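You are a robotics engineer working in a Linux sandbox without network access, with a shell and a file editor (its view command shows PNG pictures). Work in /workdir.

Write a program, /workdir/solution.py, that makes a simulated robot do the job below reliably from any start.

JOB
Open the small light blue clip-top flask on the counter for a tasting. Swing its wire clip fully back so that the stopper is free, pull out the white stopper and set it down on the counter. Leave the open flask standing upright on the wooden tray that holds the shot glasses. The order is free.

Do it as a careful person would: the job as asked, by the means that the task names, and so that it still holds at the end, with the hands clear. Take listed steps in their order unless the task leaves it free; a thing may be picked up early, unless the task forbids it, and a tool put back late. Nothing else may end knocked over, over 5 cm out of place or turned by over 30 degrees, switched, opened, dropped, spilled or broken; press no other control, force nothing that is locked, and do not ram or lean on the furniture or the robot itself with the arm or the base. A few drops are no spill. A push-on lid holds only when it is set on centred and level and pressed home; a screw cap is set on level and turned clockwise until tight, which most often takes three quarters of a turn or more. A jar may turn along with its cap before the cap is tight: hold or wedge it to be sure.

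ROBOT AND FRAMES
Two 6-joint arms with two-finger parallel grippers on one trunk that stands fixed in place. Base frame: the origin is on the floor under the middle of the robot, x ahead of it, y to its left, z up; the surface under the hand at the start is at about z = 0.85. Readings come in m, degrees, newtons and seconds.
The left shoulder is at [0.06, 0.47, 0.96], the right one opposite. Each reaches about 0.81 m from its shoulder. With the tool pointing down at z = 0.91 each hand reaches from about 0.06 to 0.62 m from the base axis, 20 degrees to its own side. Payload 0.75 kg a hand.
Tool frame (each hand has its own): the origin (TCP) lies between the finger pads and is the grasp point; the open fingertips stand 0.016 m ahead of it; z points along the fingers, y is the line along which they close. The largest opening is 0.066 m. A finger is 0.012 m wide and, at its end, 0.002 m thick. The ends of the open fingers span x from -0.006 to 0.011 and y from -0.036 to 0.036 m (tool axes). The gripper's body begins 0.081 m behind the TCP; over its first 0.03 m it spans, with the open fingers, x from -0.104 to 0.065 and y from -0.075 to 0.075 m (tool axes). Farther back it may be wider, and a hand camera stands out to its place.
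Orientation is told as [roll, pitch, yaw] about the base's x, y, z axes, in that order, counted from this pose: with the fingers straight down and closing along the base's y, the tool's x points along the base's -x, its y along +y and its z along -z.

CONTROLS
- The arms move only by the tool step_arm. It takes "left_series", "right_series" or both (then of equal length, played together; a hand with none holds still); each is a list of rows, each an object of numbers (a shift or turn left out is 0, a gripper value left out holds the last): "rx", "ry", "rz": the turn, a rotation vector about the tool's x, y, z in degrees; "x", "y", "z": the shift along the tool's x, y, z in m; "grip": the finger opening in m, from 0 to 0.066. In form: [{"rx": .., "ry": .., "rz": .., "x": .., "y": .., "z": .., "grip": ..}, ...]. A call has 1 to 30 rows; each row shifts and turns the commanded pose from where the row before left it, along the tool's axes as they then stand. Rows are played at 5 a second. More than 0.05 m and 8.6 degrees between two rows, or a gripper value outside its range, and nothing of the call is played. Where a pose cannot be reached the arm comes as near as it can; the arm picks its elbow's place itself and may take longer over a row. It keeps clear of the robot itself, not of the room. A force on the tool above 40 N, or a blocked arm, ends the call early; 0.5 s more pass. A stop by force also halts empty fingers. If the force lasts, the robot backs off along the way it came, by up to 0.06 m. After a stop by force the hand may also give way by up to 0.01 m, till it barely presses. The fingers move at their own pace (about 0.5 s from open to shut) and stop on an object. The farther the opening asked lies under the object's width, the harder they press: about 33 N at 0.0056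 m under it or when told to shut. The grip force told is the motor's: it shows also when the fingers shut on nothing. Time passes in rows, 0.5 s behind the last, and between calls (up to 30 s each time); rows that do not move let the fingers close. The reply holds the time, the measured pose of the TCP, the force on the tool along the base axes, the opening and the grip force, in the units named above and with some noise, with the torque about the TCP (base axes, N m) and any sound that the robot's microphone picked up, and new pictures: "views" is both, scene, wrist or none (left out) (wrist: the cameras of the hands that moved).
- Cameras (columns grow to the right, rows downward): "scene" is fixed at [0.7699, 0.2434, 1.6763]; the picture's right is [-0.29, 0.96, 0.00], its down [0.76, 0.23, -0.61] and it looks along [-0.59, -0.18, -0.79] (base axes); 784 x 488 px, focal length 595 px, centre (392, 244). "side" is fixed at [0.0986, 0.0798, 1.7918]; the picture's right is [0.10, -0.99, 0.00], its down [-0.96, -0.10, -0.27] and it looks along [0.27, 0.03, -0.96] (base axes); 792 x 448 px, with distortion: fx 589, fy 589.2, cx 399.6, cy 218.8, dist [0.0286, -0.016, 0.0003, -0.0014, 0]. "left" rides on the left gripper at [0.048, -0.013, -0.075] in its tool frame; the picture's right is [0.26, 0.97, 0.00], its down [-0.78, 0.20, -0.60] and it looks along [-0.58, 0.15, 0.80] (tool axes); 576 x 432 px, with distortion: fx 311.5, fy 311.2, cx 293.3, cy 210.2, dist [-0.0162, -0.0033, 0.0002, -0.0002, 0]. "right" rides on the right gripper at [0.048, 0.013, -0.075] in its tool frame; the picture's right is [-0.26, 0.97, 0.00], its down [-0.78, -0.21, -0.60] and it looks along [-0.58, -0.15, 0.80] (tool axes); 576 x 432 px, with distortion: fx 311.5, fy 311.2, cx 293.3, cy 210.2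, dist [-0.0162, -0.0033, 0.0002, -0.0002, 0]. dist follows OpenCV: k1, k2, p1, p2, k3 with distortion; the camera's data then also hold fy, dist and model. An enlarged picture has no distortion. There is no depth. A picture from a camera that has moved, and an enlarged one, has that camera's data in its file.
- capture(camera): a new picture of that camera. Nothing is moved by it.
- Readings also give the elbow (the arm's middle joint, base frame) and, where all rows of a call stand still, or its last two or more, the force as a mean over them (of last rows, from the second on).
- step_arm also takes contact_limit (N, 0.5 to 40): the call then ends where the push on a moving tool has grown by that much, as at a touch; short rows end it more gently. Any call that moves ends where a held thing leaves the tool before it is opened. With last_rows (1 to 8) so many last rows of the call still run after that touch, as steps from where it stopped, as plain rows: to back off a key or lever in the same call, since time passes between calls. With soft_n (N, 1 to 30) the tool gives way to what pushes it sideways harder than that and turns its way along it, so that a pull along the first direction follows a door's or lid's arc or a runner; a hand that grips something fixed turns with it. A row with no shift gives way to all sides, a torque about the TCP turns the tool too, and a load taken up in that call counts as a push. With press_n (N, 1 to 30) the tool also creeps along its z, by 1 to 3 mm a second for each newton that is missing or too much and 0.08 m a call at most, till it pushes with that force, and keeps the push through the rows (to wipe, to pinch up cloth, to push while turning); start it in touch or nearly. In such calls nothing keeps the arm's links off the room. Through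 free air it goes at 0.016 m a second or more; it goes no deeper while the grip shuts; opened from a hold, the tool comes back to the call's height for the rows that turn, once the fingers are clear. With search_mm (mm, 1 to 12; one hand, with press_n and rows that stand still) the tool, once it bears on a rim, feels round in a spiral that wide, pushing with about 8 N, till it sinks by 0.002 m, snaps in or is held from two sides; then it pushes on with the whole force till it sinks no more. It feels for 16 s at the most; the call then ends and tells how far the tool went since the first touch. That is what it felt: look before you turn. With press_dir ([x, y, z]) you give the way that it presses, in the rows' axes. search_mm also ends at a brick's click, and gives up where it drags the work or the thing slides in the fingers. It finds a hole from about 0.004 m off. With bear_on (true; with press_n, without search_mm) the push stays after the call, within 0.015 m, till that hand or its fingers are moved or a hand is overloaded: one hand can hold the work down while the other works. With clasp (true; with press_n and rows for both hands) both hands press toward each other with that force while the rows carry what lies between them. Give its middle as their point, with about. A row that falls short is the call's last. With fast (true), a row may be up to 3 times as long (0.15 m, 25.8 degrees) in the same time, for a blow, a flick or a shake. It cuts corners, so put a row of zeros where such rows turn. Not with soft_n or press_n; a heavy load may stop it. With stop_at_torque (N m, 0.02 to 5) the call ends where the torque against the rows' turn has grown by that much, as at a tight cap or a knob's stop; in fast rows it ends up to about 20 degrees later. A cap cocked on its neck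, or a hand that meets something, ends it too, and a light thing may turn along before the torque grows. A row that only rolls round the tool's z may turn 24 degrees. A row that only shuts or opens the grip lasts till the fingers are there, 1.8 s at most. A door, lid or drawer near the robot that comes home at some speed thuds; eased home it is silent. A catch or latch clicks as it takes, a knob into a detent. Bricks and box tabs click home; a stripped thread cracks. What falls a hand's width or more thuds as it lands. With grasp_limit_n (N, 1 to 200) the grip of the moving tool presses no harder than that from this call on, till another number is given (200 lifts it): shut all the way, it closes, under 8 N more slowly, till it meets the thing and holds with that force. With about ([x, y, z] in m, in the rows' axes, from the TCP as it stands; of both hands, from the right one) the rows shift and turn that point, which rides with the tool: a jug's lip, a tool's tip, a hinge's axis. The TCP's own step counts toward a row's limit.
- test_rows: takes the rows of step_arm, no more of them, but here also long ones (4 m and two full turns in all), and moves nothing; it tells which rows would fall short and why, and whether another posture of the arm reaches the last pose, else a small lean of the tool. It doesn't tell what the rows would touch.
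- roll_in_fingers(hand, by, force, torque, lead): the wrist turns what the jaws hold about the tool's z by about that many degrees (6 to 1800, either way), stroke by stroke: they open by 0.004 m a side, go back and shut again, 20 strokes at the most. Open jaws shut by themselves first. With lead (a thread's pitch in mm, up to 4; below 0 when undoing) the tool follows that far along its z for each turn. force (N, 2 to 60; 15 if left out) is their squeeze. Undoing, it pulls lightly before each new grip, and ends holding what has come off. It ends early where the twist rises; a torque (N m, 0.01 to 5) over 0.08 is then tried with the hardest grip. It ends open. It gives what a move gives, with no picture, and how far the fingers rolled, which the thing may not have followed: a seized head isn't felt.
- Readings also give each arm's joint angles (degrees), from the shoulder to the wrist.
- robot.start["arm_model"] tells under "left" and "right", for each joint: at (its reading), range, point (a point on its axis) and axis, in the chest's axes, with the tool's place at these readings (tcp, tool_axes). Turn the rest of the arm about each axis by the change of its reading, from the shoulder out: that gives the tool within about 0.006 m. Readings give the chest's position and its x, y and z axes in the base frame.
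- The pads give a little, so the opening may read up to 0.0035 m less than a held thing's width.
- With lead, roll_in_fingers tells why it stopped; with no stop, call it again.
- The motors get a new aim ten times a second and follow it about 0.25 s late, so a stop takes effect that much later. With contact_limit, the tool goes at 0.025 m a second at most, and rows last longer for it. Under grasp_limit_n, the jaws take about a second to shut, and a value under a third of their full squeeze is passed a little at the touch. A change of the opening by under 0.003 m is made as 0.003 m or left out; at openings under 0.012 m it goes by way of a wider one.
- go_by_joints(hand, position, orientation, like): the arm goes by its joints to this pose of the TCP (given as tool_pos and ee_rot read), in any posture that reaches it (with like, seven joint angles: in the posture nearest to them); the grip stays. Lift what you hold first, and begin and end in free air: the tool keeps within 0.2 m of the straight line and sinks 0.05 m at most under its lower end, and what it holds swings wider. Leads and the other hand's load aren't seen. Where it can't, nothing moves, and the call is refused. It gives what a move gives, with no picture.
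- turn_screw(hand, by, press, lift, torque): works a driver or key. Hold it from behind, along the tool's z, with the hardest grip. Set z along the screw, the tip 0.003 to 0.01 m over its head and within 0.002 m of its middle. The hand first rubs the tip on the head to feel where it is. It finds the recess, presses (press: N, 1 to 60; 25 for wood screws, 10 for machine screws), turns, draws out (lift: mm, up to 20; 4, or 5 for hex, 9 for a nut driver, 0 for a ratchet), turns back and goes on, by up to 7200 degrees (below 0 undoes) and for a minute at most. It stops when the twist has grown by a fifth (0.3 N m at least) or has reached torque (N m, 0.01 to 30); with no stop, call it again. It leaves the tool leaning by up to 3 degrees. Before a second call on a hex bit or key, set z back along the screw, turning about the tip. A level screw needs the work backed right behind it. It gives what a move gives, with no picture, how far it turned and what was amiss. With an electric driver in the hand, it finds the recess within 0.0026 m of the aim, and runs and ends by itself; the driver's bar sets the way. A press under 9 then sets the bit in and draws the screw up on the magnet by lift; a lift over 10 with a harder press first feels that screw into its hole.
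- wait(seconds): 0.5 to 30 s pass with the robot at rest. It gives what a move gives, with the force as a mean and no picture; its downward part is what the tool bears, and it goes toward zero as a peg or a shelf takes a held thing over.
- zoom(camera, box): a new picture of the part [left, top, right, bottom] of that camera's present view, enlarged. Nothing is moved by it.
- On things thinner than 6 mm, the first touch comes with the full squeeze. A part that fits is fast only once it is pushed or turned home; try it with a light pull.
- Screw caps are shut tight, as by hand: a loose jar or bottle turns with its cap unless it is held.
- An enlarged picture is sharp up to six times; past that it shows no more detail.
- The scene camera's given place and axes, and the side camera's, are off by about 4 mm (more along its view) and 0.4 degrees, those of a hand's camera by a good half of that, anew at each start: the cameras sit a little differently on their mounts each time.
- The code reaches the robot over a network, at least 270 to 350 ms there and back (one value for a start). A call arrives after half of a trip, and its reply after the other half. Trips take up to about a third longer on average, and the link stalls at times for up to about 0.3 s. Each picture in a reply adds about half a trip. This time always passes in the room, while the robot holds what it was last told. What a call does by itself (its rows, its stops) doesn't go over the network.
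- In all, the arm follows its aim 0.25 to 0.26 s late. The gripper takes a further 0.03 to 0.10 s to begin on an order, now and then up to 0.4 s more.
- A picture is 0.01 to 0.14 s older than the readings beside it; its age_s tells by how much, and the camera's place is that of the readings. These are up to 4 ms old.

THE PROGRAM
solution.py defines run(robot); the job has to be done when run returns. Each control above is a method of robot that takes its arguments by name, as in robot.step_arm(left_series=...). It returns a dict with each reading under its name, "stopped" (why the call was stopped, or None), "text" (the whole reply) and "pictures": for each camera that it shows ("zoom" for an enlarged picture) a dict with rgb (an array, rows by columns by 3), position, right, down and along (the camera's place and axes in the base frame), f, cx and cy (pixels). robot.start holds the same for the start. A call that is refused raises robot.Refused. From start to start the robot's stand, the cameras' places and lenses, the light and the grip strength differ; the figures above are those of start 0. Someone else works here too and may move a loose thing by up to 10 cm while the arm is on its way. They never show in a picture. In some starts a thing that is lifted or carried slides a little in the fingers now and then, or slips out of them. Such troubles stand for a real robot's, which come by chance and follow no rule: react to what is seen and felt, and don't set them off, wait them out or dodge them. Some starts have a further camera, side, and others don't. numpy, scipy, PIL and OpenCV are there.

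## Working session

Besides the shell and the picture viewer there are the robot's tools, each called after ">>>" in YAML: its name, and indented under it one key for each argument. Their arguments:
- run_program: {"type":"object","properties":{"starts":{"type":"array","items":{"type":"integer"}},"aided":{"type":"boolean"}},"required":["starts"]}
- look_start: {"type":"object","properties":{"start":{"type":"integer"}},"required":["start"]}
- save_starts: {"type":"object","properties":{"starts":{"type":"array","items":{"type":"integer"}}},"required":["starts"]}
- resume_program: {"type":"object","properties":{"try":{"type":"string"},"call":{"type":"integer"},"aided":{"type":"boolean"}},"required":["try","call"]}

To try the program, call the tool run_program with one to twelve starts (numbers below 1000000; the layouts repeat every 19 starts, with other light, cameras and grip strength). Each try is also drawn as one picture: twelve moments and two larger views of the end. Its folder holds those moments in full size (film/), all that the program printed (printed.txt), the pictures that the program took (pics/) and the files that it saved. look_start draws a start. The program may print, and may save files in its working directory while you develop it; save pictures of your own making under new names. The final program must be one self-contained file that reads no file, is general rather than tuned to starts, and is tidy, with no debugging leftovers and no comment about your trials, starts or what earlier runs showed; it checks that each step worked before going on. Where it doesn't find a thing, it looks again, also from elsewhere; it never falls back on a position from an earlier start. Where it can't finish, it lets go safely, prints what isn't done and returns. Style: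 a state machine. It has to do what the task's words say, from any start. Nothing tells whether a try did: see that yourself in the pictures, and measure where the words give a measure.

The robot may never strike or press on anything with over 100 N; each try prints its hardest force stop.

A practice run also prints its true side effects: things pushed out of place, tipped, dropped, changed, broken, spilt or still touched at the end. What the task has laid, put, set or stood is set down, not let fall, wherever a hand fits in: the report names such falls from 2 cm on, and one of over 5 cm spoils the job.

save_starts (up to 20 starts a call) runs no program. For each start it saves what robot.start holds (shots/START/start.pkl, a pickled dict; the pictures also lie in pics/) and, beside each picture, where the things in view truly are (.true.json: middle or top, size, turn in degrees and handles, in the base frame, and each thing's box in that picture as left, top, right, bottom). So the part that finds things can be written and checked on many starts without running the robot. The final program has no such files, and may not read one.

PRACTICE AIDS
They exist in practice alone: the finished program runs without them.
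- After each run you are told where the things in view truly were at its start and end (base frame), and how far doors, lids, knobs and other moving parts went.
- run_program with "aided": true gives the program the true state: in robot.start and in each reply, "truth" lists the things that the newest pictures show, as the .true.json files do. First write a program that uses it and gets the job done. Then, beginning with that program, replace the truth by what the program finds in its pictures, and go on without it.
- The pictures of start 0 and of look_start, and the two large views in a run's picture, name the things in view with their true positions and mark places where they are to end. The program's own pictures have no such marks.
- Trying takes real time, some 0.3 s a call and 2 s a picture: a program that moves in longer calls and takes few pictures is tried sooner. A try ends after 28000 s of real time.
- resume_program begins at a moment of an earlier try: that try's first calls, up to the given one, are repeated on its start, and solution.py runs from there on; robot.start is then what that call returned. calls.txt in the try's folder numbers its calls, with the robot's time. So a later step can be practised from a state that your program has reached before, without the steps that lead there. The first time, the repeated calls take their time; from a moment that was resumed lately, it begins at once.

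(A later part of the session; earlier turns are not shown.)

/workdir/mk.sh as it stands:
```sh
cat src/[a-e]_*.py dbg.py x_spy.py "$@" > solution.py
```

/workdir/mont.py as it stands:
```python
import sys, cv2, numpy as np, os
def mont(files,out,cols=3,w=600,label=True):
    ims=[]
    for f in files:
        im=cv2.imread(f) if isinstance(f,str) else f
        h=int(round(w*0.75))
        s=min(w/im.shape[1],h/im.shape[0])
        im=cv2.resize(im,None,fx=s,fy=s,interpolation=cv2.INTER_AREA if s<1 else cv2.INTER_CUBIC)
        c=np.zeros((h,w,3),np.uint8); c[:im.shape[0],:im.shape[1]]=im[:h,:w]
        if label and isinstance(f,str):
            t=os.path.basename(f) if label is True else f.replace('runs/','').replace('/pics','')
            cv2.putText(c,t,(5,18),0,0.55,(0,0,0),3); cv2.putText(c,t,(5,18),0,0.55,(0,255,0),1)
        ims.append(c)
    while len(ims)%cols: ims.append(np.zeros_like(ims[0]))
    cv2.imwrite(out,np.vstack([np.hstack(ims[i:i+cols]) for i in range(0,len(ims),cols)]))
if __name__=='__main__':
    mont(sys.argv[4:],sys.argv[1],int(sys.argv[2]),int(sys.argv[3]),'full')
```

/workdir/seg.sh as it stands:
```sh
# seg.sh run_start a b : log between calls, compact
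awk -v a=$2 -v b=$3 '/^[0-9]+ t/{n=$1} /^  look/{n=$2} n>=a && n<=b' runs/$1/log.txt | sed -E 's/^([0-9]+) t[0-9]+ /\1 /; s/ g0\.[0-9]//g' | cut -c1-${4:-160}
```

View /workdir/runs/035_start44/film.png

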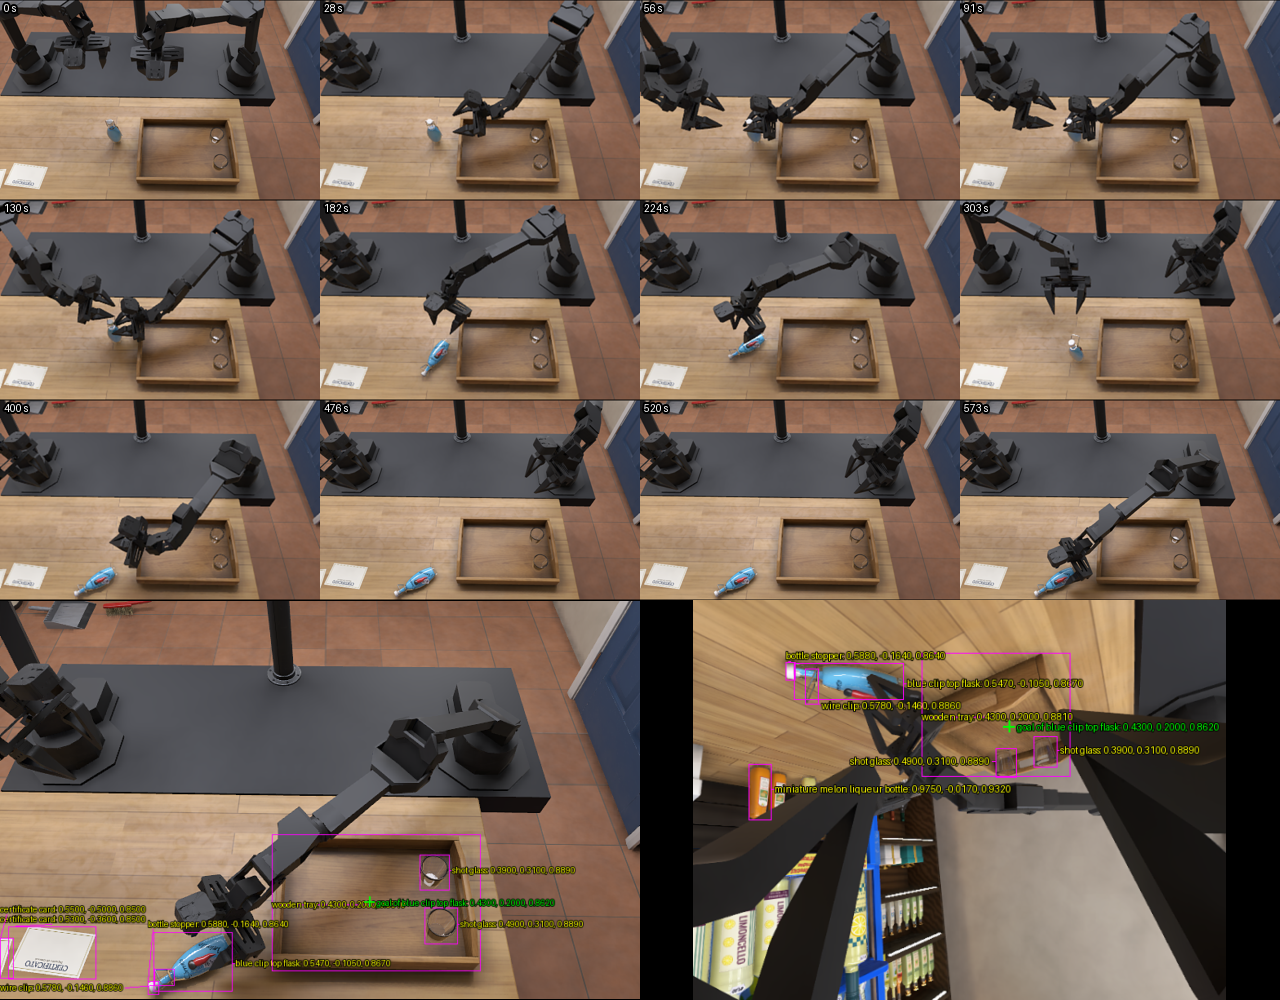

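```bash
cd /workdir && sh seg.sh 035_start44 66 112; echo ....; sh seg.sh 035_start44 220 272
```

```text
66 L4 [386 -38 944] F[12 -14 -6] w65.9 | f[386 -57 920] y-87 t0 c17.3 s[389 -57 991] 0 
  look 68 l d [1.5 -0.4 0.3] r [-0.1 -0.2 -0.4] m 74 47 44 clip 18 tool [3.2 -19.5 94.7] h98
69 L3 [388 -47 943] F[-9 14 2] w65.9 | f[386 -57 920] y-87 t0 c17.3 s[389 -57 991] 0 
  look 71 l d [-0.3 -0.3 0.3] r [-0.2 -0.0 -0.0] m 76 42 45 clip 18 tool [0.9 -10.1 93.1] h99
72 L2 [389 -49 944] F[-7 8 3] w26.6 g7.6 | f[386 -57 920] y-87 t0 c17.3 s[390 -57 992] 0 
73 L2 [389 -49 944] F[-2 2 4] w26.3 g19.8 | f[387 -58 920] y-87 t0 c17.3 s[391 -57 991] 0 
74 L2 [390 -50 944] F[0 -2 6] w26.3 g19.8 | f[387 -58 920] y-87 t0 c17.3 s[391 -58 991] 0 
75 L2 [390 -50 944] F[1 -2 7] w26.2 g19.3 | f[388 -59 920] y-86 t0 c17.3 s[392 -59 992] 0 
STATE swing_clip call 75
76 R2 [391 -117 1037] F[12 9 -1] w40.0 | f[388 -59 920] y-86 t0 c17.3 s[392 -59 992] 0 
77 R3 [394 -95 1027] F[-12 -9 -2] w40.0 | f[388 -59 920] y-86 t0 c17.3 s[392 -59 992] 0 
  look 79 r d [1.5 3.0 0.0] r [-1.5 0.5 -1.0] m 49 70 37 clip 18 tool [1.0 40.2 177.5] h-89
80 R3 [371 -75 1020] F[16 9 1] w40.0 | f[388 -59 920] y-86 t0 c17.3 s[391 -59 992] 0 
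81 R2 [372 -74 1019] F[2 1 7] w40.0 | f[388 -59 920] y-86 t0 c17.3 s[391 -59 992] 0 
82 R2 [371 -74 1019] F[2 1 9] w40.0 | f[388 -59 920] y-86 t0 c17.3 s[391 -59 992] 0 
83 R3 [370 -75 1020] F[1 1 -10] w40.0 | f[387 -59 920] y-86 t0 c17.3 s[391 -59 991] 0 
84 R3 [365 -75 1021] F[15 10 0] w40.0 | f[387 -59 920] y-86 t0 c17.3 s[391 -59 991] 0 
85 R3 [359 -73 1018] F[15 10 0] w40.0 | f[387 -59 920] y-86 t0 c23.9 s[391 -59 991] 0 
86 R3 [354 -68 1014] F[3 -0 6] w40.0 | f[387 -59 920] y-86 t0 c32.1 s[391 -59 991] 0 
87 R3 [350 -63 1008] F[3 0 7] w40.0 | f[387 -59 920] y-86 t0 c39.0 s[391 -59 991] 0 
88 R3 [347 -62 1003] F[13 9 -2] w40.0 | f[387 -59 920] y-86 t0 c47.2 s[391 -58 991] 0 
89 R3 [344 -62 995] F[1 -0 4] w40.0 | f[387 -59 920] y-86 t0 c58.7 s[391 -58 991] 0 
90 R3 [343 -62 990] F[2 0 6] w40.0 | f[387 -59 920] y-86 t0 c70.9 s[391 -58 991] 0 
91 R3 [342 -62 983] F[3 0 8] w40.0 | f[387 -59 920] y-86 t0 c83.2 s[391 -58 991] 0 
92 R2 [342 -61 982] F[4 -1 10] w39.4 | f[387 -58 920] y-86 t0 c85.0 s[391 -58 991] 0 
93 R2 [342 -61 982] F[2 -0 11] w39.2 | f[388 -58 920] y-86 t0 c85.0 s[391 -58 991] 0 
94 R7 [394 -91 1026] F[-14 -8 -4] w40.0 | f[388 -58 920] y-86 t0 c85.0 s[391 -58 991] 0 
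  look 96 r d [-1.0 -5.6 1.7] r [-1.5 -0.6 4.4] m 47 76 56 clip 85 tool [1.5 30.9 173.8] h-94
STATE carry call 96
97 R7 [384 -150 1072] F[14 9 2] w40.0 | f[388 -59 920] y-86 t0 c85.0 s[391 -58 991] 0 
98 GO right 303 -268 1110 j 22 -27 0 115 32 66 -55 
  SIGHT 385 -58 850
101 L8 [388 -48 1026] F[-0 -1 -9] w26.3 | f[381 -63 915] y-74 t43 c56.1 s[428 -80 966] 43 
TROUBLE carry the flask has left the fingers
STATE recover call 101
102 L5 [388 -48 1030] F[3 -4 2] w0.0 g15.7 R5 [303 -268 1110] F[-2 0 -3] w40.0 | f[459 -51 867] y-118 t91 c55.6 s[521 -85 862] 91 stopped in row 1 (left hand): 
TROUBLE recover stopped in row 1 (left hand): the held thing left the tool; the commanded pose is now the measured one
STATE recover call 102
103 L6 [388 -48 1030] F[1 -0 -7] w0.0 g15.7 R6 [302 -268 1110] F[-1 0 -7] w40.0 | f[459 -51 867] y-118 t91 c55.6 s[521 -85 862] 91 
104 R2 [302 -268 1110] F[-2 0 -7] w40.0 | f[459 -51 867] y-118 t91 c55.6 s[521 -85 862] 91 
105 R2 [302 -268 1110] F[-2 0 -8] w48.0 | f[459 -51 867] y-118 t91 c55.6 s[521 -85 862] 91 
106 R2 [302 -268 1110] F[-1 1 -8] w66.0 | f[459 -51 867] y-118 t91 c55.6 s[521 -85 862] 91 
107 GO right 302 -268 1110 j 22 -27 0 116 32 66 -55 
108 L2 [388 -48 1030] F[1 -1 -7] w0.0 g15.9 | f[459 -51 867] y-118 t91 c55.6 s[521 -85 862] 91 
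109 L2 [389 -48 1030] F[0 -1 -8] w8.0 | f[459 -51 867] y-118 t91 c55.6 s[521 -85 862] 91 
110 L2 [389 -48 1030] F[-1 1 -8] w65.6 | f[459 -51 867] y-118 t91 c55.6 s[521 -85 862] 91 
111 L7 [366 21 1084] F[11 -13 -1] w65.6 | f[459 -51 867] y-118 t91 c55.6 s[521 -85 862] 91 
112 GO left 304 265 1109 j 22 -27 0 116 32 66 -55 
STATE survey call 112
....
  look 220 l d [-0.8 -0.9 0.4] r [-1.5 0.0 10.7] m 71 47 49 clip 56 tool [-1.4 -36.4 113.9] h87
STATE hold_body call 220
221 L4 [466 -29 944] F[23 -15 -5] w66.0 | f[461 -43 920] y-105 t0 c55.0 s[464 -44 991] 0 
  look 223 l d [1.0 0.9 -0.5] r [0.6 -0.6 -0.4] m 71 43 54 clip 56 tool [3.2 -16.0 93.5] h98
224 L2 [466 -36 944] F[-19 15 1] w66.0 | f[461 -43 920] y-105 t0 c55.0 s[464 -44 991] 0 
  look 226 l d [-0.2 0.2 -0.4] r [0.2 0.1 0.3] m 70 44 54 clip 56 tool [0.4 -9.3 92.9] h98
227 L2 [466 -37 944] F[-4 4 3] w26.2 g8.1 | f[461 -43 920] y-105 t0 c55.0 s[464 -45 992] 0 
228 L2 [466 -37 944] F[-5 5 4] w26.0 g19.8 | f[461 -43 920] y-105 t0 c55.0 s[464 -45 992] 0 
229 L2 [467 -37 943] F[5 -2 7] w26.0 g19.7 | f[462 -44 920] y-105 t1 c55.0 s[465 -45 992] 1 
230 L2 [467 -37 943] F[1 2 9] w26.0 g19.5 | f[462 -44 920] y-105 t0 c55.0 s[466 -45 991] 0 
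STATE present call 230
  SIGHT 460 -44 850
233 R2 [302 -270 1111] F[10 6 5] w58.0 | f[462 -44 920] y-105 t0 c55.0 s[466 -45 991] 0 
234 R17 [412 -127 1030] F[1 0 8] w58.0 | f[463 -44 920] y-105 t0 c55.0 s[466 -45 991] 0 
  look 236 r d [8.1 -2.8 -1.4] r [0.6 2.8 -1.8] m 62 81 41 clip 56 tool [30.6 93.7 179.2] h-105
STATE swing_clip call 236
237 R2 [412 -127 1029] F[0 -2 5] w40.0 | f[463 -44 920] y-105 t0 c55.0 s[466 -45 991] 0 
238 R5 [450 -77 1026] F[-12 -11 -5] w40.0 | f[463 -44 920] y-105 t0 c55.0 s[466 -45 991] 0 
  look 240 r d [-1.6 -1.4 1.6] r [-0.5 0.7 0.1] m 63 77 46 clip 55 tool [8.4 33.2 174.9] h-105
241 R4 [425 -43 1011] F[2 1 6] w40.0 | f[463 -44 920] y-105 t0 c55.0 s[466 -45 991] 0 
242 R2 [424 -42 1006] F[-1 0 4] w40.0 | f[463 -44 920] y-105 t0 c55.0 s[466 -45 991] 0 
243 R2 [423 -39 1004] F[-7 -8 1] w40.0 | f[463 -44 920] y-105 t0 c55.0 s[466 -45 991] 0 
244 R2 [421 -38 1001] F[4 2 6] w40.0 | f[463 -44 920] y-105 t0 c55.1 s[466 -45 991] 0 
245 R2 [419 -36 998] F[2 1 7] w40.0 | f[463 -44 920] y-105 t0 c55.1 s[466 -45 991] 0 
246 R2 [418 -36 995] F[3 1 7] w40.0 | f[463 -44 920] y-105 t0 c59.3 s[466 -45 991] 0 
247 R2 [417 -36 992] F[2 2 7] w40.0 | f[463 -44 920] y-105 t0 c63.1 s[466 -45 991] 0 
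248 R2 [416 -35 988] F[2 2 6] w40.0 | f[463 -44 920] y-105 t0 c68.9 s[466 -45 991] 0 
249 R2 [415 -36 986] F[2 2 7] w40.0 | f[463 -44 920] y-105 t0 c71.8 s[466 -45 991] 0 
250 R2 [415 -35 981] F[3 2 6] w40.3 | f[463 -44 920] y-105 t0 c74.3 s[466 -45 991] 0 
251 R2 [414 -34 979] F[1 2 6] w40.0 | f[463 -44 920] y-105 t0 c77.4 s[466 -45 991] 0 
252 R2 [414 -34 976] F[1 2 7] w40.0 | f[463 -44 920] y-105 t0 c80.6 s[466 -45 991] 0 
253 R2 [415 -34 974] F[2 1 6] w40.0 | f[463 -44 920] y-105 t0 c85.0 s[466 -45 991] 0 
254 R2 [415 -34 973] F[2 3 7] w40.1 | f[463 -44 920] y-105 t0 c85.0 s[466 -45 991] 0 
255 R7 [448 -78 1028] F[-1 0 -9] w40.0 | f[462 -45 920] y-105 t1 c85.0 s[465 -46 992] 1 
  look 257 r d [-1.2 -1.4 0.1] r [0.8 -0.2 3.1] m 60 79 51 clip 84 tool [11.5 31.3 176.6] h-108
STATE carry call 257
258 R7 [414 -128 1072] F[13 11 4] w40.0 | f[462 -45 920] y-105 t1 c85.0 s[465 -46 992] 1 
259 GO right 304 -268 1110 j 22 -27 0 116 31 66 -54 
  SIGHT 460 -45 850
262 L10 [465 -37 1002] F[1 -2 1] w0.0 g14.5 | f[548 -105 867] y-145 t90 c71.5 s[588 -164 864] 90 stopped in row 7 (left hand): the held thing left the tool; the
TROUBLE carry stopped in row 7 (left hand): the held thing left the tool; the commanded pose is now the measured one
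STATE recover call 262
263 L6 [465 -37 1003] F[4 -2 -8] w0.0 g14.7 R6 [302 -269 1110] F[-6 -6 -5] w40.0 | f[547 -105 867] y-145 t90 c71.5 s[588 -164 864] 90 
264 R2 [303 -269 1110] F[-8 -6 -5] w40.0 | f[547 -105 867] y-145 t90 c71.5 s[588 -164 864] 90 
265 R2 [303 -269 1110] F[-7 -3 -6] w48.0 | f[547 -105 867] y-145 t90 c71.5 s[588 -164 864] 90 
266 R2 [303 -269 1110] F[-5 -0 -4] w66.0 | f[547 -105 867] y-145 t90 c71.5 s[588 -164 864] 90 
267 GO right 302 -269 1110 j 22 -28 0 116 31 66 -54 
268 L2 [465 -37 1003] F[3 -2 -6] w0.0 g14.6 | f[547 -105 867] y-145 t90 c71.5 s[588 -164 864] 90 
269 L2 [465 -37 1003] F[3 -2 -6] w8.0 | f[547 -105 867] y-145 t90 c71.5 s[588 -164 864] 90 
270 L2 [465 -37 1003] F[2 -3 -8] w65.5 | f[547 -105 867] y-145 t90 c71.5 s[588 -164 864] 90 
271 L8 [458 33 1086] F[20 -14 1] w65.5 | f[547 -105 867] y-145 t90 c71.5 s[588 -164 864] 90 
272 GO left 302 267 1107 j 22 -27 0 116 32 66 -54 
STATE survey call 272
```

```bash
cd /workdir && sh seg.sh 035_start44 118 152; echo ....; sh seg.sh 035_start44 278 333
```

```text
119 GO left 398 -18 984 j 60 29 0 69 -18 54 39 
  look 121 l d [12.9 -5.0 -12.2] r [0.9 1.0 1.4] m 73 46 28 clip 85 tool [120.6 -2.4 -2.2] h178
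122 L7 [436 -44 911] F[-16 24 -2] w65.6 | f[459 -51 867] y-118 t91 c55.6 s[521 -85 862] 91 
  look 124 l d [1.2 1.2 -0.3] r [0.6 -0.2 0.0] m 59 51 41 clip 85 tool [47.9 2.7 44.6] h179
125 L3 [442 -46 905] F[-15 23 -2] w65.6 | f[459 -51 867] y-118 t91 c55.6 s[521 -85 862] 91 
126 L3 [446 -48 898] F[-14 22 -1] w65.6 | f[459 -51 867] y-118 t91 c55.6 s[521 -85 862] 91 
127 L3 [450 -50 891] F[-15 23 0] w65.6 | f[459 -51 867] y-118 t91 c55.6 s[521 -85 862] 91 
128 L3 [453 -52 884] F[-16 23 0] w65.6 | f[459 -51 867] y-118 t91 c55.6 s[521 -85 862] 91 
129 L3 [457 -54 877] F[-15 23 0] w65.6 | f[459 -51 867] y-118 t91 c55.6 s[521 -85 862] 91 
130 L2 [460 -55 874] F[-16 23 1] w65.6 | f[459 -51 867] y-118 t91 c55.6 s[521 -85 862] 91 
131 L2 [460 -54 876] F[11 -16 -5] w65.6 | f[459 -51 867] y-118 t91 c55.6 s[521 -85 862] 91 
132 L2 [460 -55 878] F[20 -30 -2] w65.6 | f[459 -51 867] y-118 t91 c55.6 s[521 -85 862] 91 
  look 134 l d [0.9 0.2 -0.1] r [-0.1 -0.1 0.2] m 60 54 23 clip 85 tool [15.6 1.2 71.4] h180
135 L2 [461 -55 873] F[-3 4 5] w65.6 | f[459 -51 867] y-118 t91 c55.6 s[521 -85 862] 91 
136 L2 [461 -55 872] F[4 -5 7] w65.6 | f[459 -51 867] y-118 t91 c55.6 s[521 -85 862] 91 
137 L2 [461 -56 869] F[3 -4 6] w65.6 | f[459 -51 867] y-118 t91 c55.6 s[521 -85 862] 91 
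138 L2 [461 -56 868] F[3 -7 9] w65.2 | f[459 -51 867] y-118 t91 c55.6 s[521 -85 862] 91 
139 L2 [461 -56 868] F[8 -12 14] w64.3 | f[459 -51 867] y-118 t91 c55.6 s[521 -85 862] 91 
140 L2 [461 -56 871] F[-2 3 -8] w65.6 | f[459 -51 867] y-118 t91 c55.6 s[521 -85 862] 91 
141 L2 [461 -58 874] F[0 1 -1] w45.6 g8.2 | f[456 -54 867] y-121 t91 c55.6 s[518 -90 862] 91 
142 L2 [462 -58 874] F[18 -29 1] w45.3 g18.8 | f[457 -54 867] y-121 t91 c55.6 s[518 -91 862] 91 
143 L8 [461 -58 968] F[-20 31 -8] w45.3 g19.1 | f[457 -54 961] y-121 t91 c55.5 s[518 -91 956] 91 
  SPOT 384 -90 850 wish 410 -50 960
  SPOT 410 -120 850 wish 410 -120 960
144 GO left 414 -89 951 j 59 48 0 41 -5 62 9 stopped (left hand): the force on the tool passed its limit at 40 N (the readings are from after the stop); the com
TROUBLE draw_nearer stopped (left hand): the force on the tool passed its limit at 40 N (the readings are from after the stop); the commanded pose is now the me
STATE recover call 144
145 L6 [416 -90 959] F[4 -7 -2] w45.3 g19.7 R6 [303 -268 1109] F[-8 -1 -6] w66.0 | f[413 -84 952] y-144 t93 c55.5 s[455 -141 945] 93 
146 GO right 302 -269 1110 j 22 -27 0 116 32 66 -55 
147 L2 [418 -91 963] F[7 -13 -4] w45.3 g19.5 | f[415 -84 956] y-143 t92 c55.5 s[458 -141 950] 92 
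148 L3 [420 -92 975] F[-11 18 -10] w45.3 g19.3 | f[417 -86 967] y-143 t91 c55.5 s[461 -142 963] 91 
149 L2 [421 -92 975] F[6 -9 1] w53.4 | f[419 -84 867] y-143 t90 c54.9 s[462 -141 864] 90  heard: thud
150 L2 [422 -92 976] F[-9 16 -9] w66.0 | f[419 -84 867] y-143 t90 c54.9 s[462 -141 864] 90 
151 L9 [390 -50 1085] F[4 -5 -6] w66.0 | f[419 -84 867] y-143 t90 c54.9 s[462 -141 864] 90 
152 GO left 302 268 1107 j 22 -27 0 115 31 66 -54 
STATE survey call 152
....
279 GO left 495 -35 983 j 47 36 0 63 14 34 -17 
  look 281 l d [12.7 -5.5 -8.3] r [2.4 2.0 1.8] m 65 48 22 clip 84 tool [117.7 3.6 -19.2] h178
282 L7 [528 -82 903] F[-23 26 -2] w65.5 | f[547 -105 867] y-145 t90 c71.5 s[588 -164 864] 90 
  look 284 l d [8.1 -8.1 -3.3] r [-2.7 0.2 1.4] m 57 58 20 clip 84 tool [45.2 0.9 28.5] h-180
285 L5 [538 -95 894] F[-22 23 2] w65.5 | f[547 -105 867] y-145 t90 c71.5 s[588 -164 864] 90 
TROUBLE draw_nearer the left arm does not reach [ 0.54 -0.1   0.89]
STATE recover call 285
286 L4 [538 -95 892] F[-10 10 -2] w65.5 R4 [302 -269 1110] F[2 2 0] w66.0 | f[547 -105 867] y-145 t90 c71.5 s[588 -164 864] 90 
287 GO right 302 -269 1110 j 22 -28 0 116 31 66 -54 
288 L14 [501 -44 1065] F[-23 24 -11] w65.5 | f[547 -105 867] y-145 t90 c71.5 s[588 -164 864] 90 
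289 GO left 304 269 1109 j 22 -27 0 115 31 66 -54 
STATE survey call 289
290 GO left 303 269 1109 j 22 -27 0 116 31 66 -54 
291 GO right 302 -269 1110 j 22 -28 0 116 31 66 -54 
  TRAY 430 202 850 0
  FLASK ('497 -43 866', 95, 't87', '69 55 3')
STATE stand_up call 295
STATE draw_nearer call 295
296 GO left 496 -36 989 j 47 36 0 63 14 35 -17 
  look 298 l d [12.3 -5.3 -7.9] r [2.2 2.1 1.8] m 70 46 22 clip 84 tool [123.5 3.2 -17.8] h178
299 L7 [529 -82 909] F[-25 27 -2] w65.5 | f[547 -105 867] y-145 t90 c71.5 s[588 -164 864] 90 
  look 301 l d [6.7 -6.1 -3.1] r [-1.5 -0.2 1.1] m 55 53 17 clip 84 tool [49.5 0.6 31.1] h180
302 L5 [538 -92 899] F[-23 26 -1] w65.5 | f[547 -105 867] y-145 t90 c71.5 s[588 -164 864] 90 
TROUBLE draw_nearer the left arm does not reach [ 0.54 -0.1   0.9 ]
STATE recover call 302
303 L4 [538 -93 898] F[16 -18 1] w65.5 R4 [302 -270 1110] F[4 3 0] w66.0 | f[547 -105 867] y-145 t90 c71.5 s[588 -164 864] 90 
304 GO right 302 -270 1110 j 22 -28 0 116 31 66 -54 
305 L14 [501 -43 1068] F[-21 23 -11] w65.5 | f[547 -105 867] y-145 t90 c71.5 s[588 -164 864] 90 
306 GO left 304 269 1110 j 22 -27 0 116 31 66 -54 
STATE survey call 306
307 GO left 303 269 1110 j 22 -27 0 116 31 66 -54 
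308 GO right 302 -270 1110 j 22 -28 0 116 31 66 -54 
  TRAY 430 202 850 0
  FLASK ('496 -43 866', 93, 't87', '69 55 3')
STATE stand_up call 312
STATE draw_nearer call 312
313 GO left 496 -36 991 j 47 36 0 63 14 35 -17 
  look 315 l d [13.4 -6.4 -9.1] r [2.1 1.8 1.7] m 70 47 21 clip 84 tool [126.6 3.4 -18.9] h178
316 L8 [530 -82 911] F[-24 26 -1] w65.5 | f[547 -105 867] y-145 t90 c71.5 s[588 -164 864] 90 
  look 318 l d [4.5 -3.7 -2.0] r [-1.2 -0.2 1.2] m 55 53 14 clip 84 tool [51.1 -0.7 34.2] h179
319 L4 [537 -92 900] F[-23 26 -1] w65.5 | f[547 -105 867] y-145 t90 c71.5 s[588 -164 864] 90 
320 L3 [540 -97 895] F[-12 14 2] w65.5 | f[547 -105 867] y-145 t90 c71.5 s[588 -164 864] 90 
TROUBLE draw_nearer the left arm does not reach [ 0.54 -0.1   0.89]
STATE recover call 320
321 L4 [540 -97 897] F[-7 7 -1] w65.5 R4 [302 -270 1110] F[4 3 1] w66.0 | f[547 -105 867] y-145 t90 c71.5 s[588 -164 864] 90 
322 GO right 302 -270 1110 j 22 -28 0 116 31 66 -54 
323 L14 [535 -87 888] F[-23 27 -2] w65.5 | f[547 -105 867] y-145 t90 c71.5 s[588 -164 864] 90 stopped in row 3 (left hand): the force on the tool passed its lim
324 L15 [532 -85 897] F[-24 27 -2] w65.5 | f[547 -105 867] y-145 t90 c71.5 s[588 -164 864] 90 stopped in row 3 (left hand): the force on the tool passed its lim
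TROUBLE recover stopped in row 3 (left hand): the force on the tool passed its limit at 40 N (the readings are from after the stop); the commanded pose is now t
STATE recover call 324
325 L7 [534 -87 910] F[-17 17 -5] w65.5 R7 [302 -270 1110] F[-8 -1 -6] w66.0 | f[547 -105 867] y-145 t90 c71.5 s[588 -164 864] 90 
326 GO right 302 -270 1110 j 22 -28 0 116 31 66 -54 
327 L13 [531 -82 917] F[-23 26 -2] w65.5 | f[547 -105 867] y-145 t90 c71.5 s[588 -164 864] 90 stopped in row 3 (left hand): the force on the tool passed its lim
328 L14 [529 -79 926] F[-23 25 -3] w65.5 | f[547 -105 867] y-145 t90 c71.5 s[588 -164 864] 90 stopped in row 3 (left hand): the force on the tool passed its lim
TROUBLE recover stopped in row 3 (left hand): the force on the tool passed its limit at 40 N (the readings are from after the stop); the commanded pose is now t
STATE recover call 328
329 L7 [530 -80 932] F[21 -24 1] w65.5 R7 [302 -270 1110] F[-8 1 -6] w66.0 | f[547 -105 867] y-145 t90 c71.5 s[588 -164 864] 90 
330 GO right 302 -270 1110 j 22 -28 0 116 31 66 -54 
331 L12 [527 -75 945] F[-21 24 -4] w65.5 | f[547 -105 867] y-145 t90 c71.5 s[588 -164 864] 90 stopped in row 3 (left hand): the force on the tool passed its lim
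332 L13 [461 -1 1079] F[16 -18 4] w65.5 | f[547 -105 867] y-145 t90 c71.5 s[588 -164 864] 90 
333 GO left 305 268 1110 j 22 -27 0 115 31 66 -54 
STATE survey call 333
```

```bash
cd /workdir && ls runs/035_start44/pics | head -80; grep -n "STATE carry" -A14 runs/033_start39/log.txt | head -40 | cut -c1-170; sh seg.sh 035_start44 17 28
```

```text
000_left.json
000_left.png
000_right.json
000_right.png
000_scene.json
000_scene.png
000_side.json
000_side.png
004_scene.json
004_scene.png
005_side.json
005_side.png
006_zoom.json
006_zoom.png
007_zoom.json
007_zoom.png
011_scene.json
011_scene.png
012_side.json
012_side.png
013_zoom.json
013_zoom.png
014_zoom.json
014_zoom.png
015_left.json
015_left.png
017_zoom.json
017_zoom.png
018_left.json
018_left.png
020_left.json
020_left.png
021_zoom.json
021_zoom.png
024_left.json
024_left.png
025_zoom.json
025_zoom.png
027_left.json
027_left.png
028_zoom.json
028_zoom.png
034_zoom.json
034_zoom.png
035_zoom.json
035_zoom.png
039_right.json
039_right.png
040_zoom.json
040_zoom.png
043_right.json
043_right.png
044_zoom.json
044_zoom.png
047_right.json
047_right.png
048_zoom.json
048_zoom.png
065_left.json
065_left.png
066_zoom.json
066_zoom.png
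073_right.json
073_right.png
074_zoom.json
074_zoom.png
079_left.json
079_left.png
080_zoom.json
080_zoom.png
082_left.json
082_left.png
083_zoom.json
083_zoom.png
086_left.json
086_left.png
087_zoom.json
087_zoom.png
096_right.json
096_right.png
116:STATE carry call 134
117-135 t193 R7 [397 -135 1071] F[13 9 2] w40.0 g0.2 | f[414 -51 920] y-89 t0 c84.3 s[418 -51 991] 
118-136 t195 GO right 303 -268 1110 j 22 -27 0 116 31 66 -54 
119-  SIGHT 415 -56 850
120-139 t198 L9 [416 -43 1012] F[2 -3 1] w0.0 g24.3 | f[482 -139 867] y-158 t91 c63.4 s[509 -205 863] stopped in row 7 (left hand): the held thing left the tool; the comm
121-TROUBLE carry stopped in row 7 (left hand): the held thing left the tool; the commanded pose is now the measured one
122-STATE recover call 139
123-140 t200 L6 [416 -43 1014] F[-0 -1 -8] w0.0 g23.8 R6 [303 -268 1109] F[-10 -2 -8] w40.0 g0.1 | f[481 -140 867] y-158 t91 c63.4 s[509 -206 862] 
124-141 t202 R2 [304 -268 1109] F[-8 -2 -8] w40.0 g0.1 | f[481 -140 867] y-158 t91 c63.4 s[509 -206 862] 
125-142 t203 R2 [304 -268 1109] F[-4 -2 -2] w48.0 g0.1 | f[481 -140 867] y-158 t91 c63.4 s[509 -206 862] 
126-143 t205 R2 [304 -268 1109] F[-5 -3 -4] w66.0 g0.0 | f[481 -140 867] y-158 t91 c63.4 s[509 -206 862] 
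127-144 t206 GO right 304 -269 1108 j 22 -27 0 116 31 66 -54 
128-145 t207 L2 [417 -43 1017] F[3 -1 -7] w0.0 g24.5 | f[481 -140 867] y-158 t91 c63.4 s[509 -206 862] 
129-146 t208 L2 [418 -44 1018] F[-1 0 -7] w8.1 g0.1 | f[481 -140 867] y-158 t91 c63.4 s[509 -206 862] 
130-147 t210 L2 [418 -44 1018] F[2 -1 -6] w66.0 g0.0 | f[481 -140 867] y-158 t91 c63.4 s[509 -206 862] 
--
222:STATE carry call 251
223-252 t372 R7 [395 -156 1072] F[14 9 3] w39.8 g0.0 | f[414 -74 920] y-90 t0 c85.0 s[417 -74 991] 
224-253 t374 GO right 303 -267 1111 j 22 -27 0 115 32 66 -55 
225-  SIGHT 414 -79 850
226-256 t378 L9 [414 -62 1022] F[0 0 -10] w26.1 g30.4 | f[413 -73 999] y-90 t0 c85.0 s[416 -74 1070] 
227-  look 258 l d [0.4 -1.3 0.2] r [-1.8 -0.7 0.1] m 73 47 11 clip 84 tool [2.1 -11.8 93.9] h102
228-259 t381 L2 [413 -60 1025] F[-0 -1 -10] w26.1 g30.4 | f[411 -71 1001] y-90 t2 c85.0 s[415 -73 1073] 
229-260 t386 L21 [466 170 1028] F[15 -9 -3] w26.1 g30.8 | f[467 161 1004] y-71 t2 c85.0 s[472 160 1075] 
230-  TRAY 532 246 850 0 0.45
231-263 t390 L5 [466 170 989] F[2 -0 5] w26.0 g30.5 | f[467 161 964] y-71 t2 c85.0 s[472 160 1036] 
232-  look 265 l d [0.5 -0.7 0.5] r [-0.6 -0.5 -0.1] m 73 47 14 clip 84 tool [2.7 -13.2 93.6] h102
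233-266 t393 L3 [466 172 970] F[2 -0 4] w26.0 g30.6 | f[467 163 944] y-71 t3 c85.0 s[472 161 1016] 
234-267 t394 L2 [466 172 967] F[2 -0 4] w26.0 g30.8 | f[466 163 942] y-71 t3 c85.0 s[472 161 1013] 
235-268 t395 L2 [465 172 964] F[2 0 3] w26.0 g30.2 | f[466 163 939] y-71 t3 c85.0 s[472 161 1010] 
236-269 t396 L2 [466 172 961] F[2 0 4] w26.0 g30.4 | f[467 163 936] y-71 t3 c85.0 s[472 161 1007] 
  look 17 l d [-0.2 -0.9 -0.1] r [0.8 0.4 4.7] m 74 53 33 clip 0 tool [1.2 -35.2 114.0] h94
STATE hold_neck call 17
18 L4 [392 -64 966] F[-10 15 2] w66.0 | f[386 -60 920] y-90 t0 c0.0 s[390 -60 991] 0 
  look 20 l d [-1.2 -0.5 -0.8] r [0.6 -0.0 -0.3] m 78 46 36 clip 0 tool [-2.5 5.1 115.6] h98
21 L3 [392 -75 966] F[-10 14 2] w66.0 | f[386 -60 920] y-90 t0 c0.0 s[390 -60 991] 0 
  look 23 l d [0.2 -0.5 0.2] r [-0.0 -0.1 -0.0] m 76 43 40 clip 0 tool [-1.7 15.6 115.4] h98
24 L2 [392 -75 966] F[-10 13 2] w15.3 g7.9 | f[386 -60 920] y-90 t0 c0.0 s[389 -60 991] 0 
25 L2 [392 -75 966] F[-10 12 3] w15.0 g20.0 | f[386 -60 920] y-90 t0 c0.0 s[389 -60 991] 0 
26 L2 [393 -76 966] F[-4 4 5] w15.0 g20.3 | f[386 -61 920] y-89 t1 c0.0 s[390 -62 992] 1 
27 L2 [393 -76 966] F[3 -4 8] w15.0 g19.7 | f[386 -61 920] y-89 t1 c0.0 s[390 -62 992] 1 
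STATE present call 27
  SIGHT 384 -61 850
```

```bash
cd /workdir && ls runs/035_start43/pics | grep zoom.png | tr '\n' ' '; P=runs/035_start43/pics; python3 mont.py tmp/m.png 3 520 $(ls $P/*zoom.png | sed -n '5p;6p;14p;30p;31p;$p')
```

```text
005_zoom.png 006_zoom.png 012_zoom.png 013_zoom.png 016_zoom.png 020_zoom.png 024_zoom.png 030_zoom.png 036_zoom.png 037_zoom.png 042_zoom.png 046_zoom.png 052_zoom.png 071_zoom.png 078_zoom.png 085_zoom.png 088_zoom.png 092_zoom.png 101_zoom.png 126_zoom.png 130_zoom.png 131_zoom.png 135_zoom.png 142_zoom.png 154_zoom.png 155_zoom.png 161_zoom.png 164_zoom.png 168_zoom.png 173_zoom.png 174_zoom.png 179_zoom.png 182_zoom.png 187_zoom.png 190_zoom.png 226_zoom.png 
```

View /workdir/tmp/m.png

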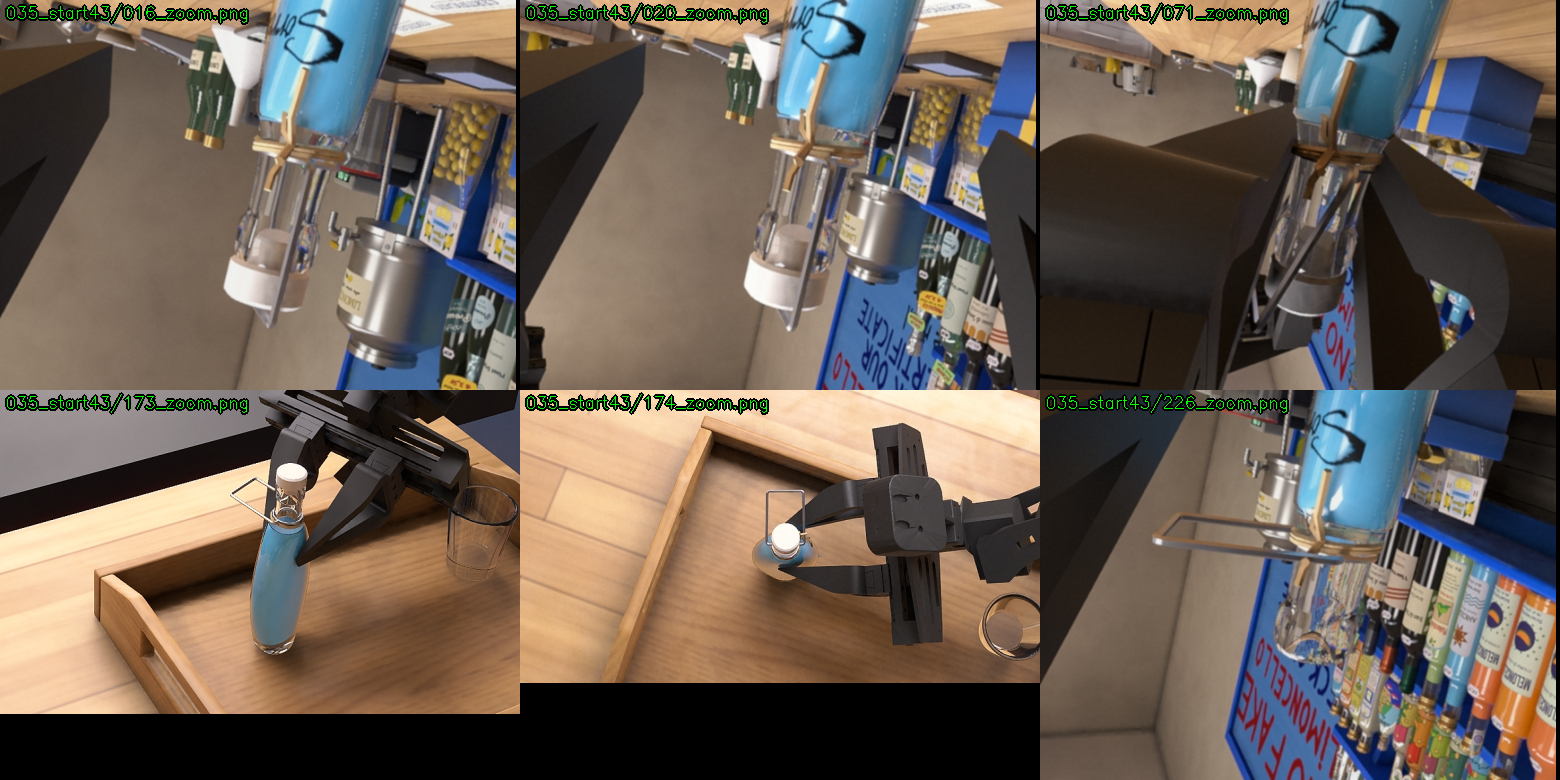

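```bash
cd /workdir && cat mkres.py; cat x_tail.py; cat t38.py; cat util.py; sed -n 108,116p runs/035_start44/calls.txt | cut -c1-150;  sed -n 268,276p runs/035_start44/calls.txt | cut -c1-150; sh seg.sh 035_start44 158 203 130
```

```text
# python3 mkres.py RUNDIR leftlook rightlook body.py  -> solution.py for resume
import sys,pickle,base64,re,os,zlib,numpy as np
d,l,r,body=sys.argv[1:5]
n=d.split('start')[1]
st=pickle.load(open('shots/%s/start.pkl'%(n if os.path.exists('shots/'+n) else 0),'rb'))
m=[np.array(list(map(float,a.split())))/1000 for a in re.findall(r'\[(.*?)\]',open(d+'/log.txt').readline())]
D=dict(arm_model=st['arm_model'],chest=st['chest position'],mounts=m,fits=[pickle.load(open('%s/look%03d.pkl'%(d,int(k)),'rb'))['fit'] for k in (l,r)])
os.system('sh mk.sh')
with open('solution.py','a') as f:
    f.write('''
import base64
D=pickle.loads(base64.b64decode(%r))
def resumed(robot):
    global mount_error,View
    s=Spy(robot); s.start=dict(robot.start); s.start['arm_model']=D['arm_model']; s.start['chest position']=D['chest']; s.start['pictures']=dict(left=0,right=0,scene=0,side=0)
    V=View; View=lambda p:None; mount_error=lambda *a:None
    j=Job(s); View=V
    for a,m,f in zip((j.holder,j.opener),D['mounts'],D['fits']):
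        a.mount=m; a.flask=Flask(Pose(f[0],f[1]),f[2],f[3]); a.align()
    j.clip=j.opener.flask.clip; j.standing=j.holder.flask.pose; j.held=j.holder.pose.inverse()@j.standing
    return j
'''%base64.b64encode(pickle.dumps(D)))
    f.write(open(body).read())
_run=run
def run(robot):
    try: _run(robot)
    except Trouble as e: log('TROUBLE',e)
from util import *; globals().update(src()); import pickle,types
st=pickle.load(open('shots/0/start.pkl','rb'))
arms=[types.SimpleNamespace(chain=Chain(st,s)) for s in ('left','right')]
print(arms[0].chain.limits)
for p in ((.41,-.05),(.37,-.12),(.51,0),(.56,-.08),(.6,.02),(.53,.2)):
    print(p,end=' ')
    for h in range(-180,180,45):
        f=facing(Flask(upright(*p,.85,h)@LYING),UP).pose
        print('%d:'%h+','.join('%.0f'%max(min(a.chain.bend(replace(OVER_FALLEN,dip=d).at(a,flask=f).backed(b)) for b in (.1,)) for a in arms) for d in (18,0,-18,-33)),end='  ')
    print()
import json, cv2, numpy as np
def load(f):
    f=f.replace('.png','')
    p=json.load(open(f+'.json')); p={k:(np.array(v) if isinstance(v,list) else v) for k,v in p.items()}
    p['rgb']=cv2.imread(f+'.png')[:,:,::-1].copy(); return p
import glob
def src(*pre):
    g={'__name__':'sol'}
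    import sys,types; m=types.ModuleType('sol'); sys.modules['sol']=m
    for f in sorted(glob.glob('/workdir/src/*.py')):
        if not pre or f.split('/')[-1][0] in pre[0]: exec(compile(open(f).read(),f,'exec'),m.__dict__)
    return {k:v for k,v in m.__dict__.items() if not k.startswith('__')}
108 161.3 s step_arm
109 162.7 s step_arm
110 164.4 s step_arm
111 166.6 s step_arm
112 168.4 s go_by_joints
113 169.4 s go_by_joints
114 170.5 s go_by_joints
115 170.8 s capture
116 171.4 s capture
268 405.0 s step_arm
269 406.3 s step_arm
270 408.0 s step_arm
271 410.4 s step_arm
272 412.6 s go_by_joints
273 413.6 s go_by_joints
274 414.7 s go_by_joints
275 415.0 s capture
276 415.6 s capture
159 GO right 434 -117 989 j 35 32 0 60 22 89 86 
  look 161 r d [4.7 -6.4 0.6] r [-3.4 -2.3 -2.9] m 77 48 5 clip 85 tool [122.4 3.3 104.8] h-180
162 R6 [426 -100 924] F[5 2 5] w66.0 | f[419 -84 867] y-143 t90 c54.9 s[462 -141 864] 90 
  look 164 r d [1.1 0.1 -0.4] r [-0.2 0.0 -0.0] m 81 39 7 clip 85 tool [58.0 1.0 86.2] h-180
165 R3 [425 -97 916] F[-1 -1 4] w66.0 | f[419 -84 867] y-143 t90 c54.9 s[462 -141 864] 90 
166 R3 [424 -94 909] F[3 2 6] w66.0 | f[419 -84 867] y-143 t90 c54.9 s[462 -141 864] 90 
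167 R3 [424 -93 901] F[3 2 6] w66.0 | f[419 -84 867] y-143 t90 c54.9 s[462 -141 864] 90 
168 R3 [421 -92 893] F[3 2 6] w66.0 | f[419 -84 867] y-143 t90 c54.9 s[462 -141 864] 90 
169 R3 [420 -89 886] F[3 1 6] w66.0 | f[419 -84 867] y-143 t90 c54.9 s[462 -141 864] 90 
170 R2 [419 -88 882] F[4 3 5] w66.0 | f[419 -84 867] y-143 t90 c54.9 s[462 -141 864] 90 
  look 172 r d [1.0 -0.0 -0.6] r [0.3 0.2 -0.0] m 83 31 2 clip 85 tool [16.2 0.5 71.7] h180
173 R2 [419 -88 878] F[-2 -2 4] w66.0 | f[419 -84 867] y-143 t90 c54.9 s[462 -141 864] 90 
174 R2 [420 -88 875] F[4 3 5] w66.0 | f[419 -84 867] y-143 t90 c54.9 s[462 -141 864] 90 
175 R2 [419 -88 872] F[2 1 6] w66.0 | f[419 -84 867] y-143 t90 c54.9 s[462 -141 864] 90 
176 R2 [419 -88 870] F[3 3 6] w66.0 | f[419 -84 867] y-143 t90 c54.9 s[462 -141 864] 90 
177 R2 [419 -88 869] F[5 4 10] w66.0 | f[419 -84 867] y-143 t90 c54.9 s[462 -141 864] 90 
178 R2 [420 -88 869] F[5 1 14] w66.0 | f[419 -84 867] y-143 t90 c54.9 s[462 -141 864] 90 
179 R2 [420 -88 870] F[-1 -1 -9] w66.0 | f[419 -84 867] y-143 t90 c54.9 s[462 -141 864] 90 
180 R2 [421 -88 872] F[1 1 -1] w49.9 g8.7 | f[419 -84 867] y-143 t90 c54.9 s[463 -141 864] 90 
181 R2 [421 -87 872] F[14 12 0] w49.7 g19.8 | f[420 -83 867] y-142 t90 c54.9 s[463 -140 863] 90 
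182 R8 [420 -87 970] F[4 3 -8] w49.7 g19.6 | f[419 -83 965] y-142 t90 c54.9 s[463 -140 961] 90 
  SPOT 470 -52 850 wish 410 -50 960
183 GO right 466 -51 1008 j 63 30 0 84 -81 59 106 
184 R5 [464 -52 953] F[2 4 4] w48.2 g16.5 | f[464 -43 951] y-105 t2 c54.9 s[467 -41 1023] 2 
187 R2 [463 -52 948] F[-1 0 -11] w48.2 g17.2 | f[462 -43 946] y-105 t2 c54.9 s[468 -43 1018] 2 
188 R2 [463 -52 944] F[1 1 4] w48.2 g16.3 | f[462 -43 942] y-105 t2 c54.9 s[468 -44 1013] 2 
189 R2 [463 -52 942] F[2 3 4] w48.2 g16.4 | f[462 -43 940] y-105 t2 c54.9 s[469 -43 1011] 2 
190 R2 [463 -52 940] F[1 4 4] w48.2 g16.7 | f[462 -43 937] y-105 t2 c54.9 s[469 -43 1009] 2 
191 R2 [463 -52 937] F[1 3 5] w48.2 g16.5 | f[463 -43 934] y-105 t2 c54.9 s[469 -43 1006] 2 
192 R2 [463 -52 934] F[1 4 4] w48.2 g16.7 | f[463 -43 931] y-105 t2 c54.9 s[469 -43 1003] 2 
193 R2 [463 -52 929] F[-0 1 3] w48.2 g16.4 | f[462 -43 927] y-105 t2 c55.0 s[468 -43 998] 2 
194 R2 [463 -52 927] F[1 2 4] w48.2 g16.6 | f[462 -43 925] y-105 t2 c55.0 s[469 -44 996] 2 
195 R2 [463 -52 924] F[1 2 4] w48.2 g16.6 | f[462 -43 921] y-105 t2 c55.0 s[469 -43 993] 2 
196 R2 [463 -52 923] F[1 4 6] w48.2 g15.7 | f[462 -44 920] y-105 t2 c55.0 s[468 -44 992] 2 
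197 R2 [463 -52 923] F[-2 -3 7] w48.2 g16.8 | f[462 -43 920] y-105 t2 c55.0 s[468 -43 992] 2 
198 R2 [464 -51 923] F[-2 -1 8] w48.2 g16.4 | f[463 -42 920] y-105 t2 c55.0 s[468 -43 992] 2 
199 R6 [464 -51 923] F[-2 -3 -4] w48.2 g16.7 | f[463 -42 920] y-105 t2 c55.0 s[468 -43 992] 2 
200 R2 [463 -52 922] F[-2 -3 -4] w56.2 | f[459 -43 920] y-105 t2 c55.0 s[460 -43 992] 2 
201 R2 [464 -51 923] F[1 1 -2] w66.0 | f[461 -43 920] y-105 t0 c55.0 s[465 -44 991] 0 
202 R13 [394 -67 1072] F[2 -1 -8] w66.0 | f[461 -43 920] y-105 t0 c55.0 s[464 -44 991] 0 
203 GO right 302 -270 1110 j 22 -27 0 115 31 66 -54 
STATE survey call 203
```

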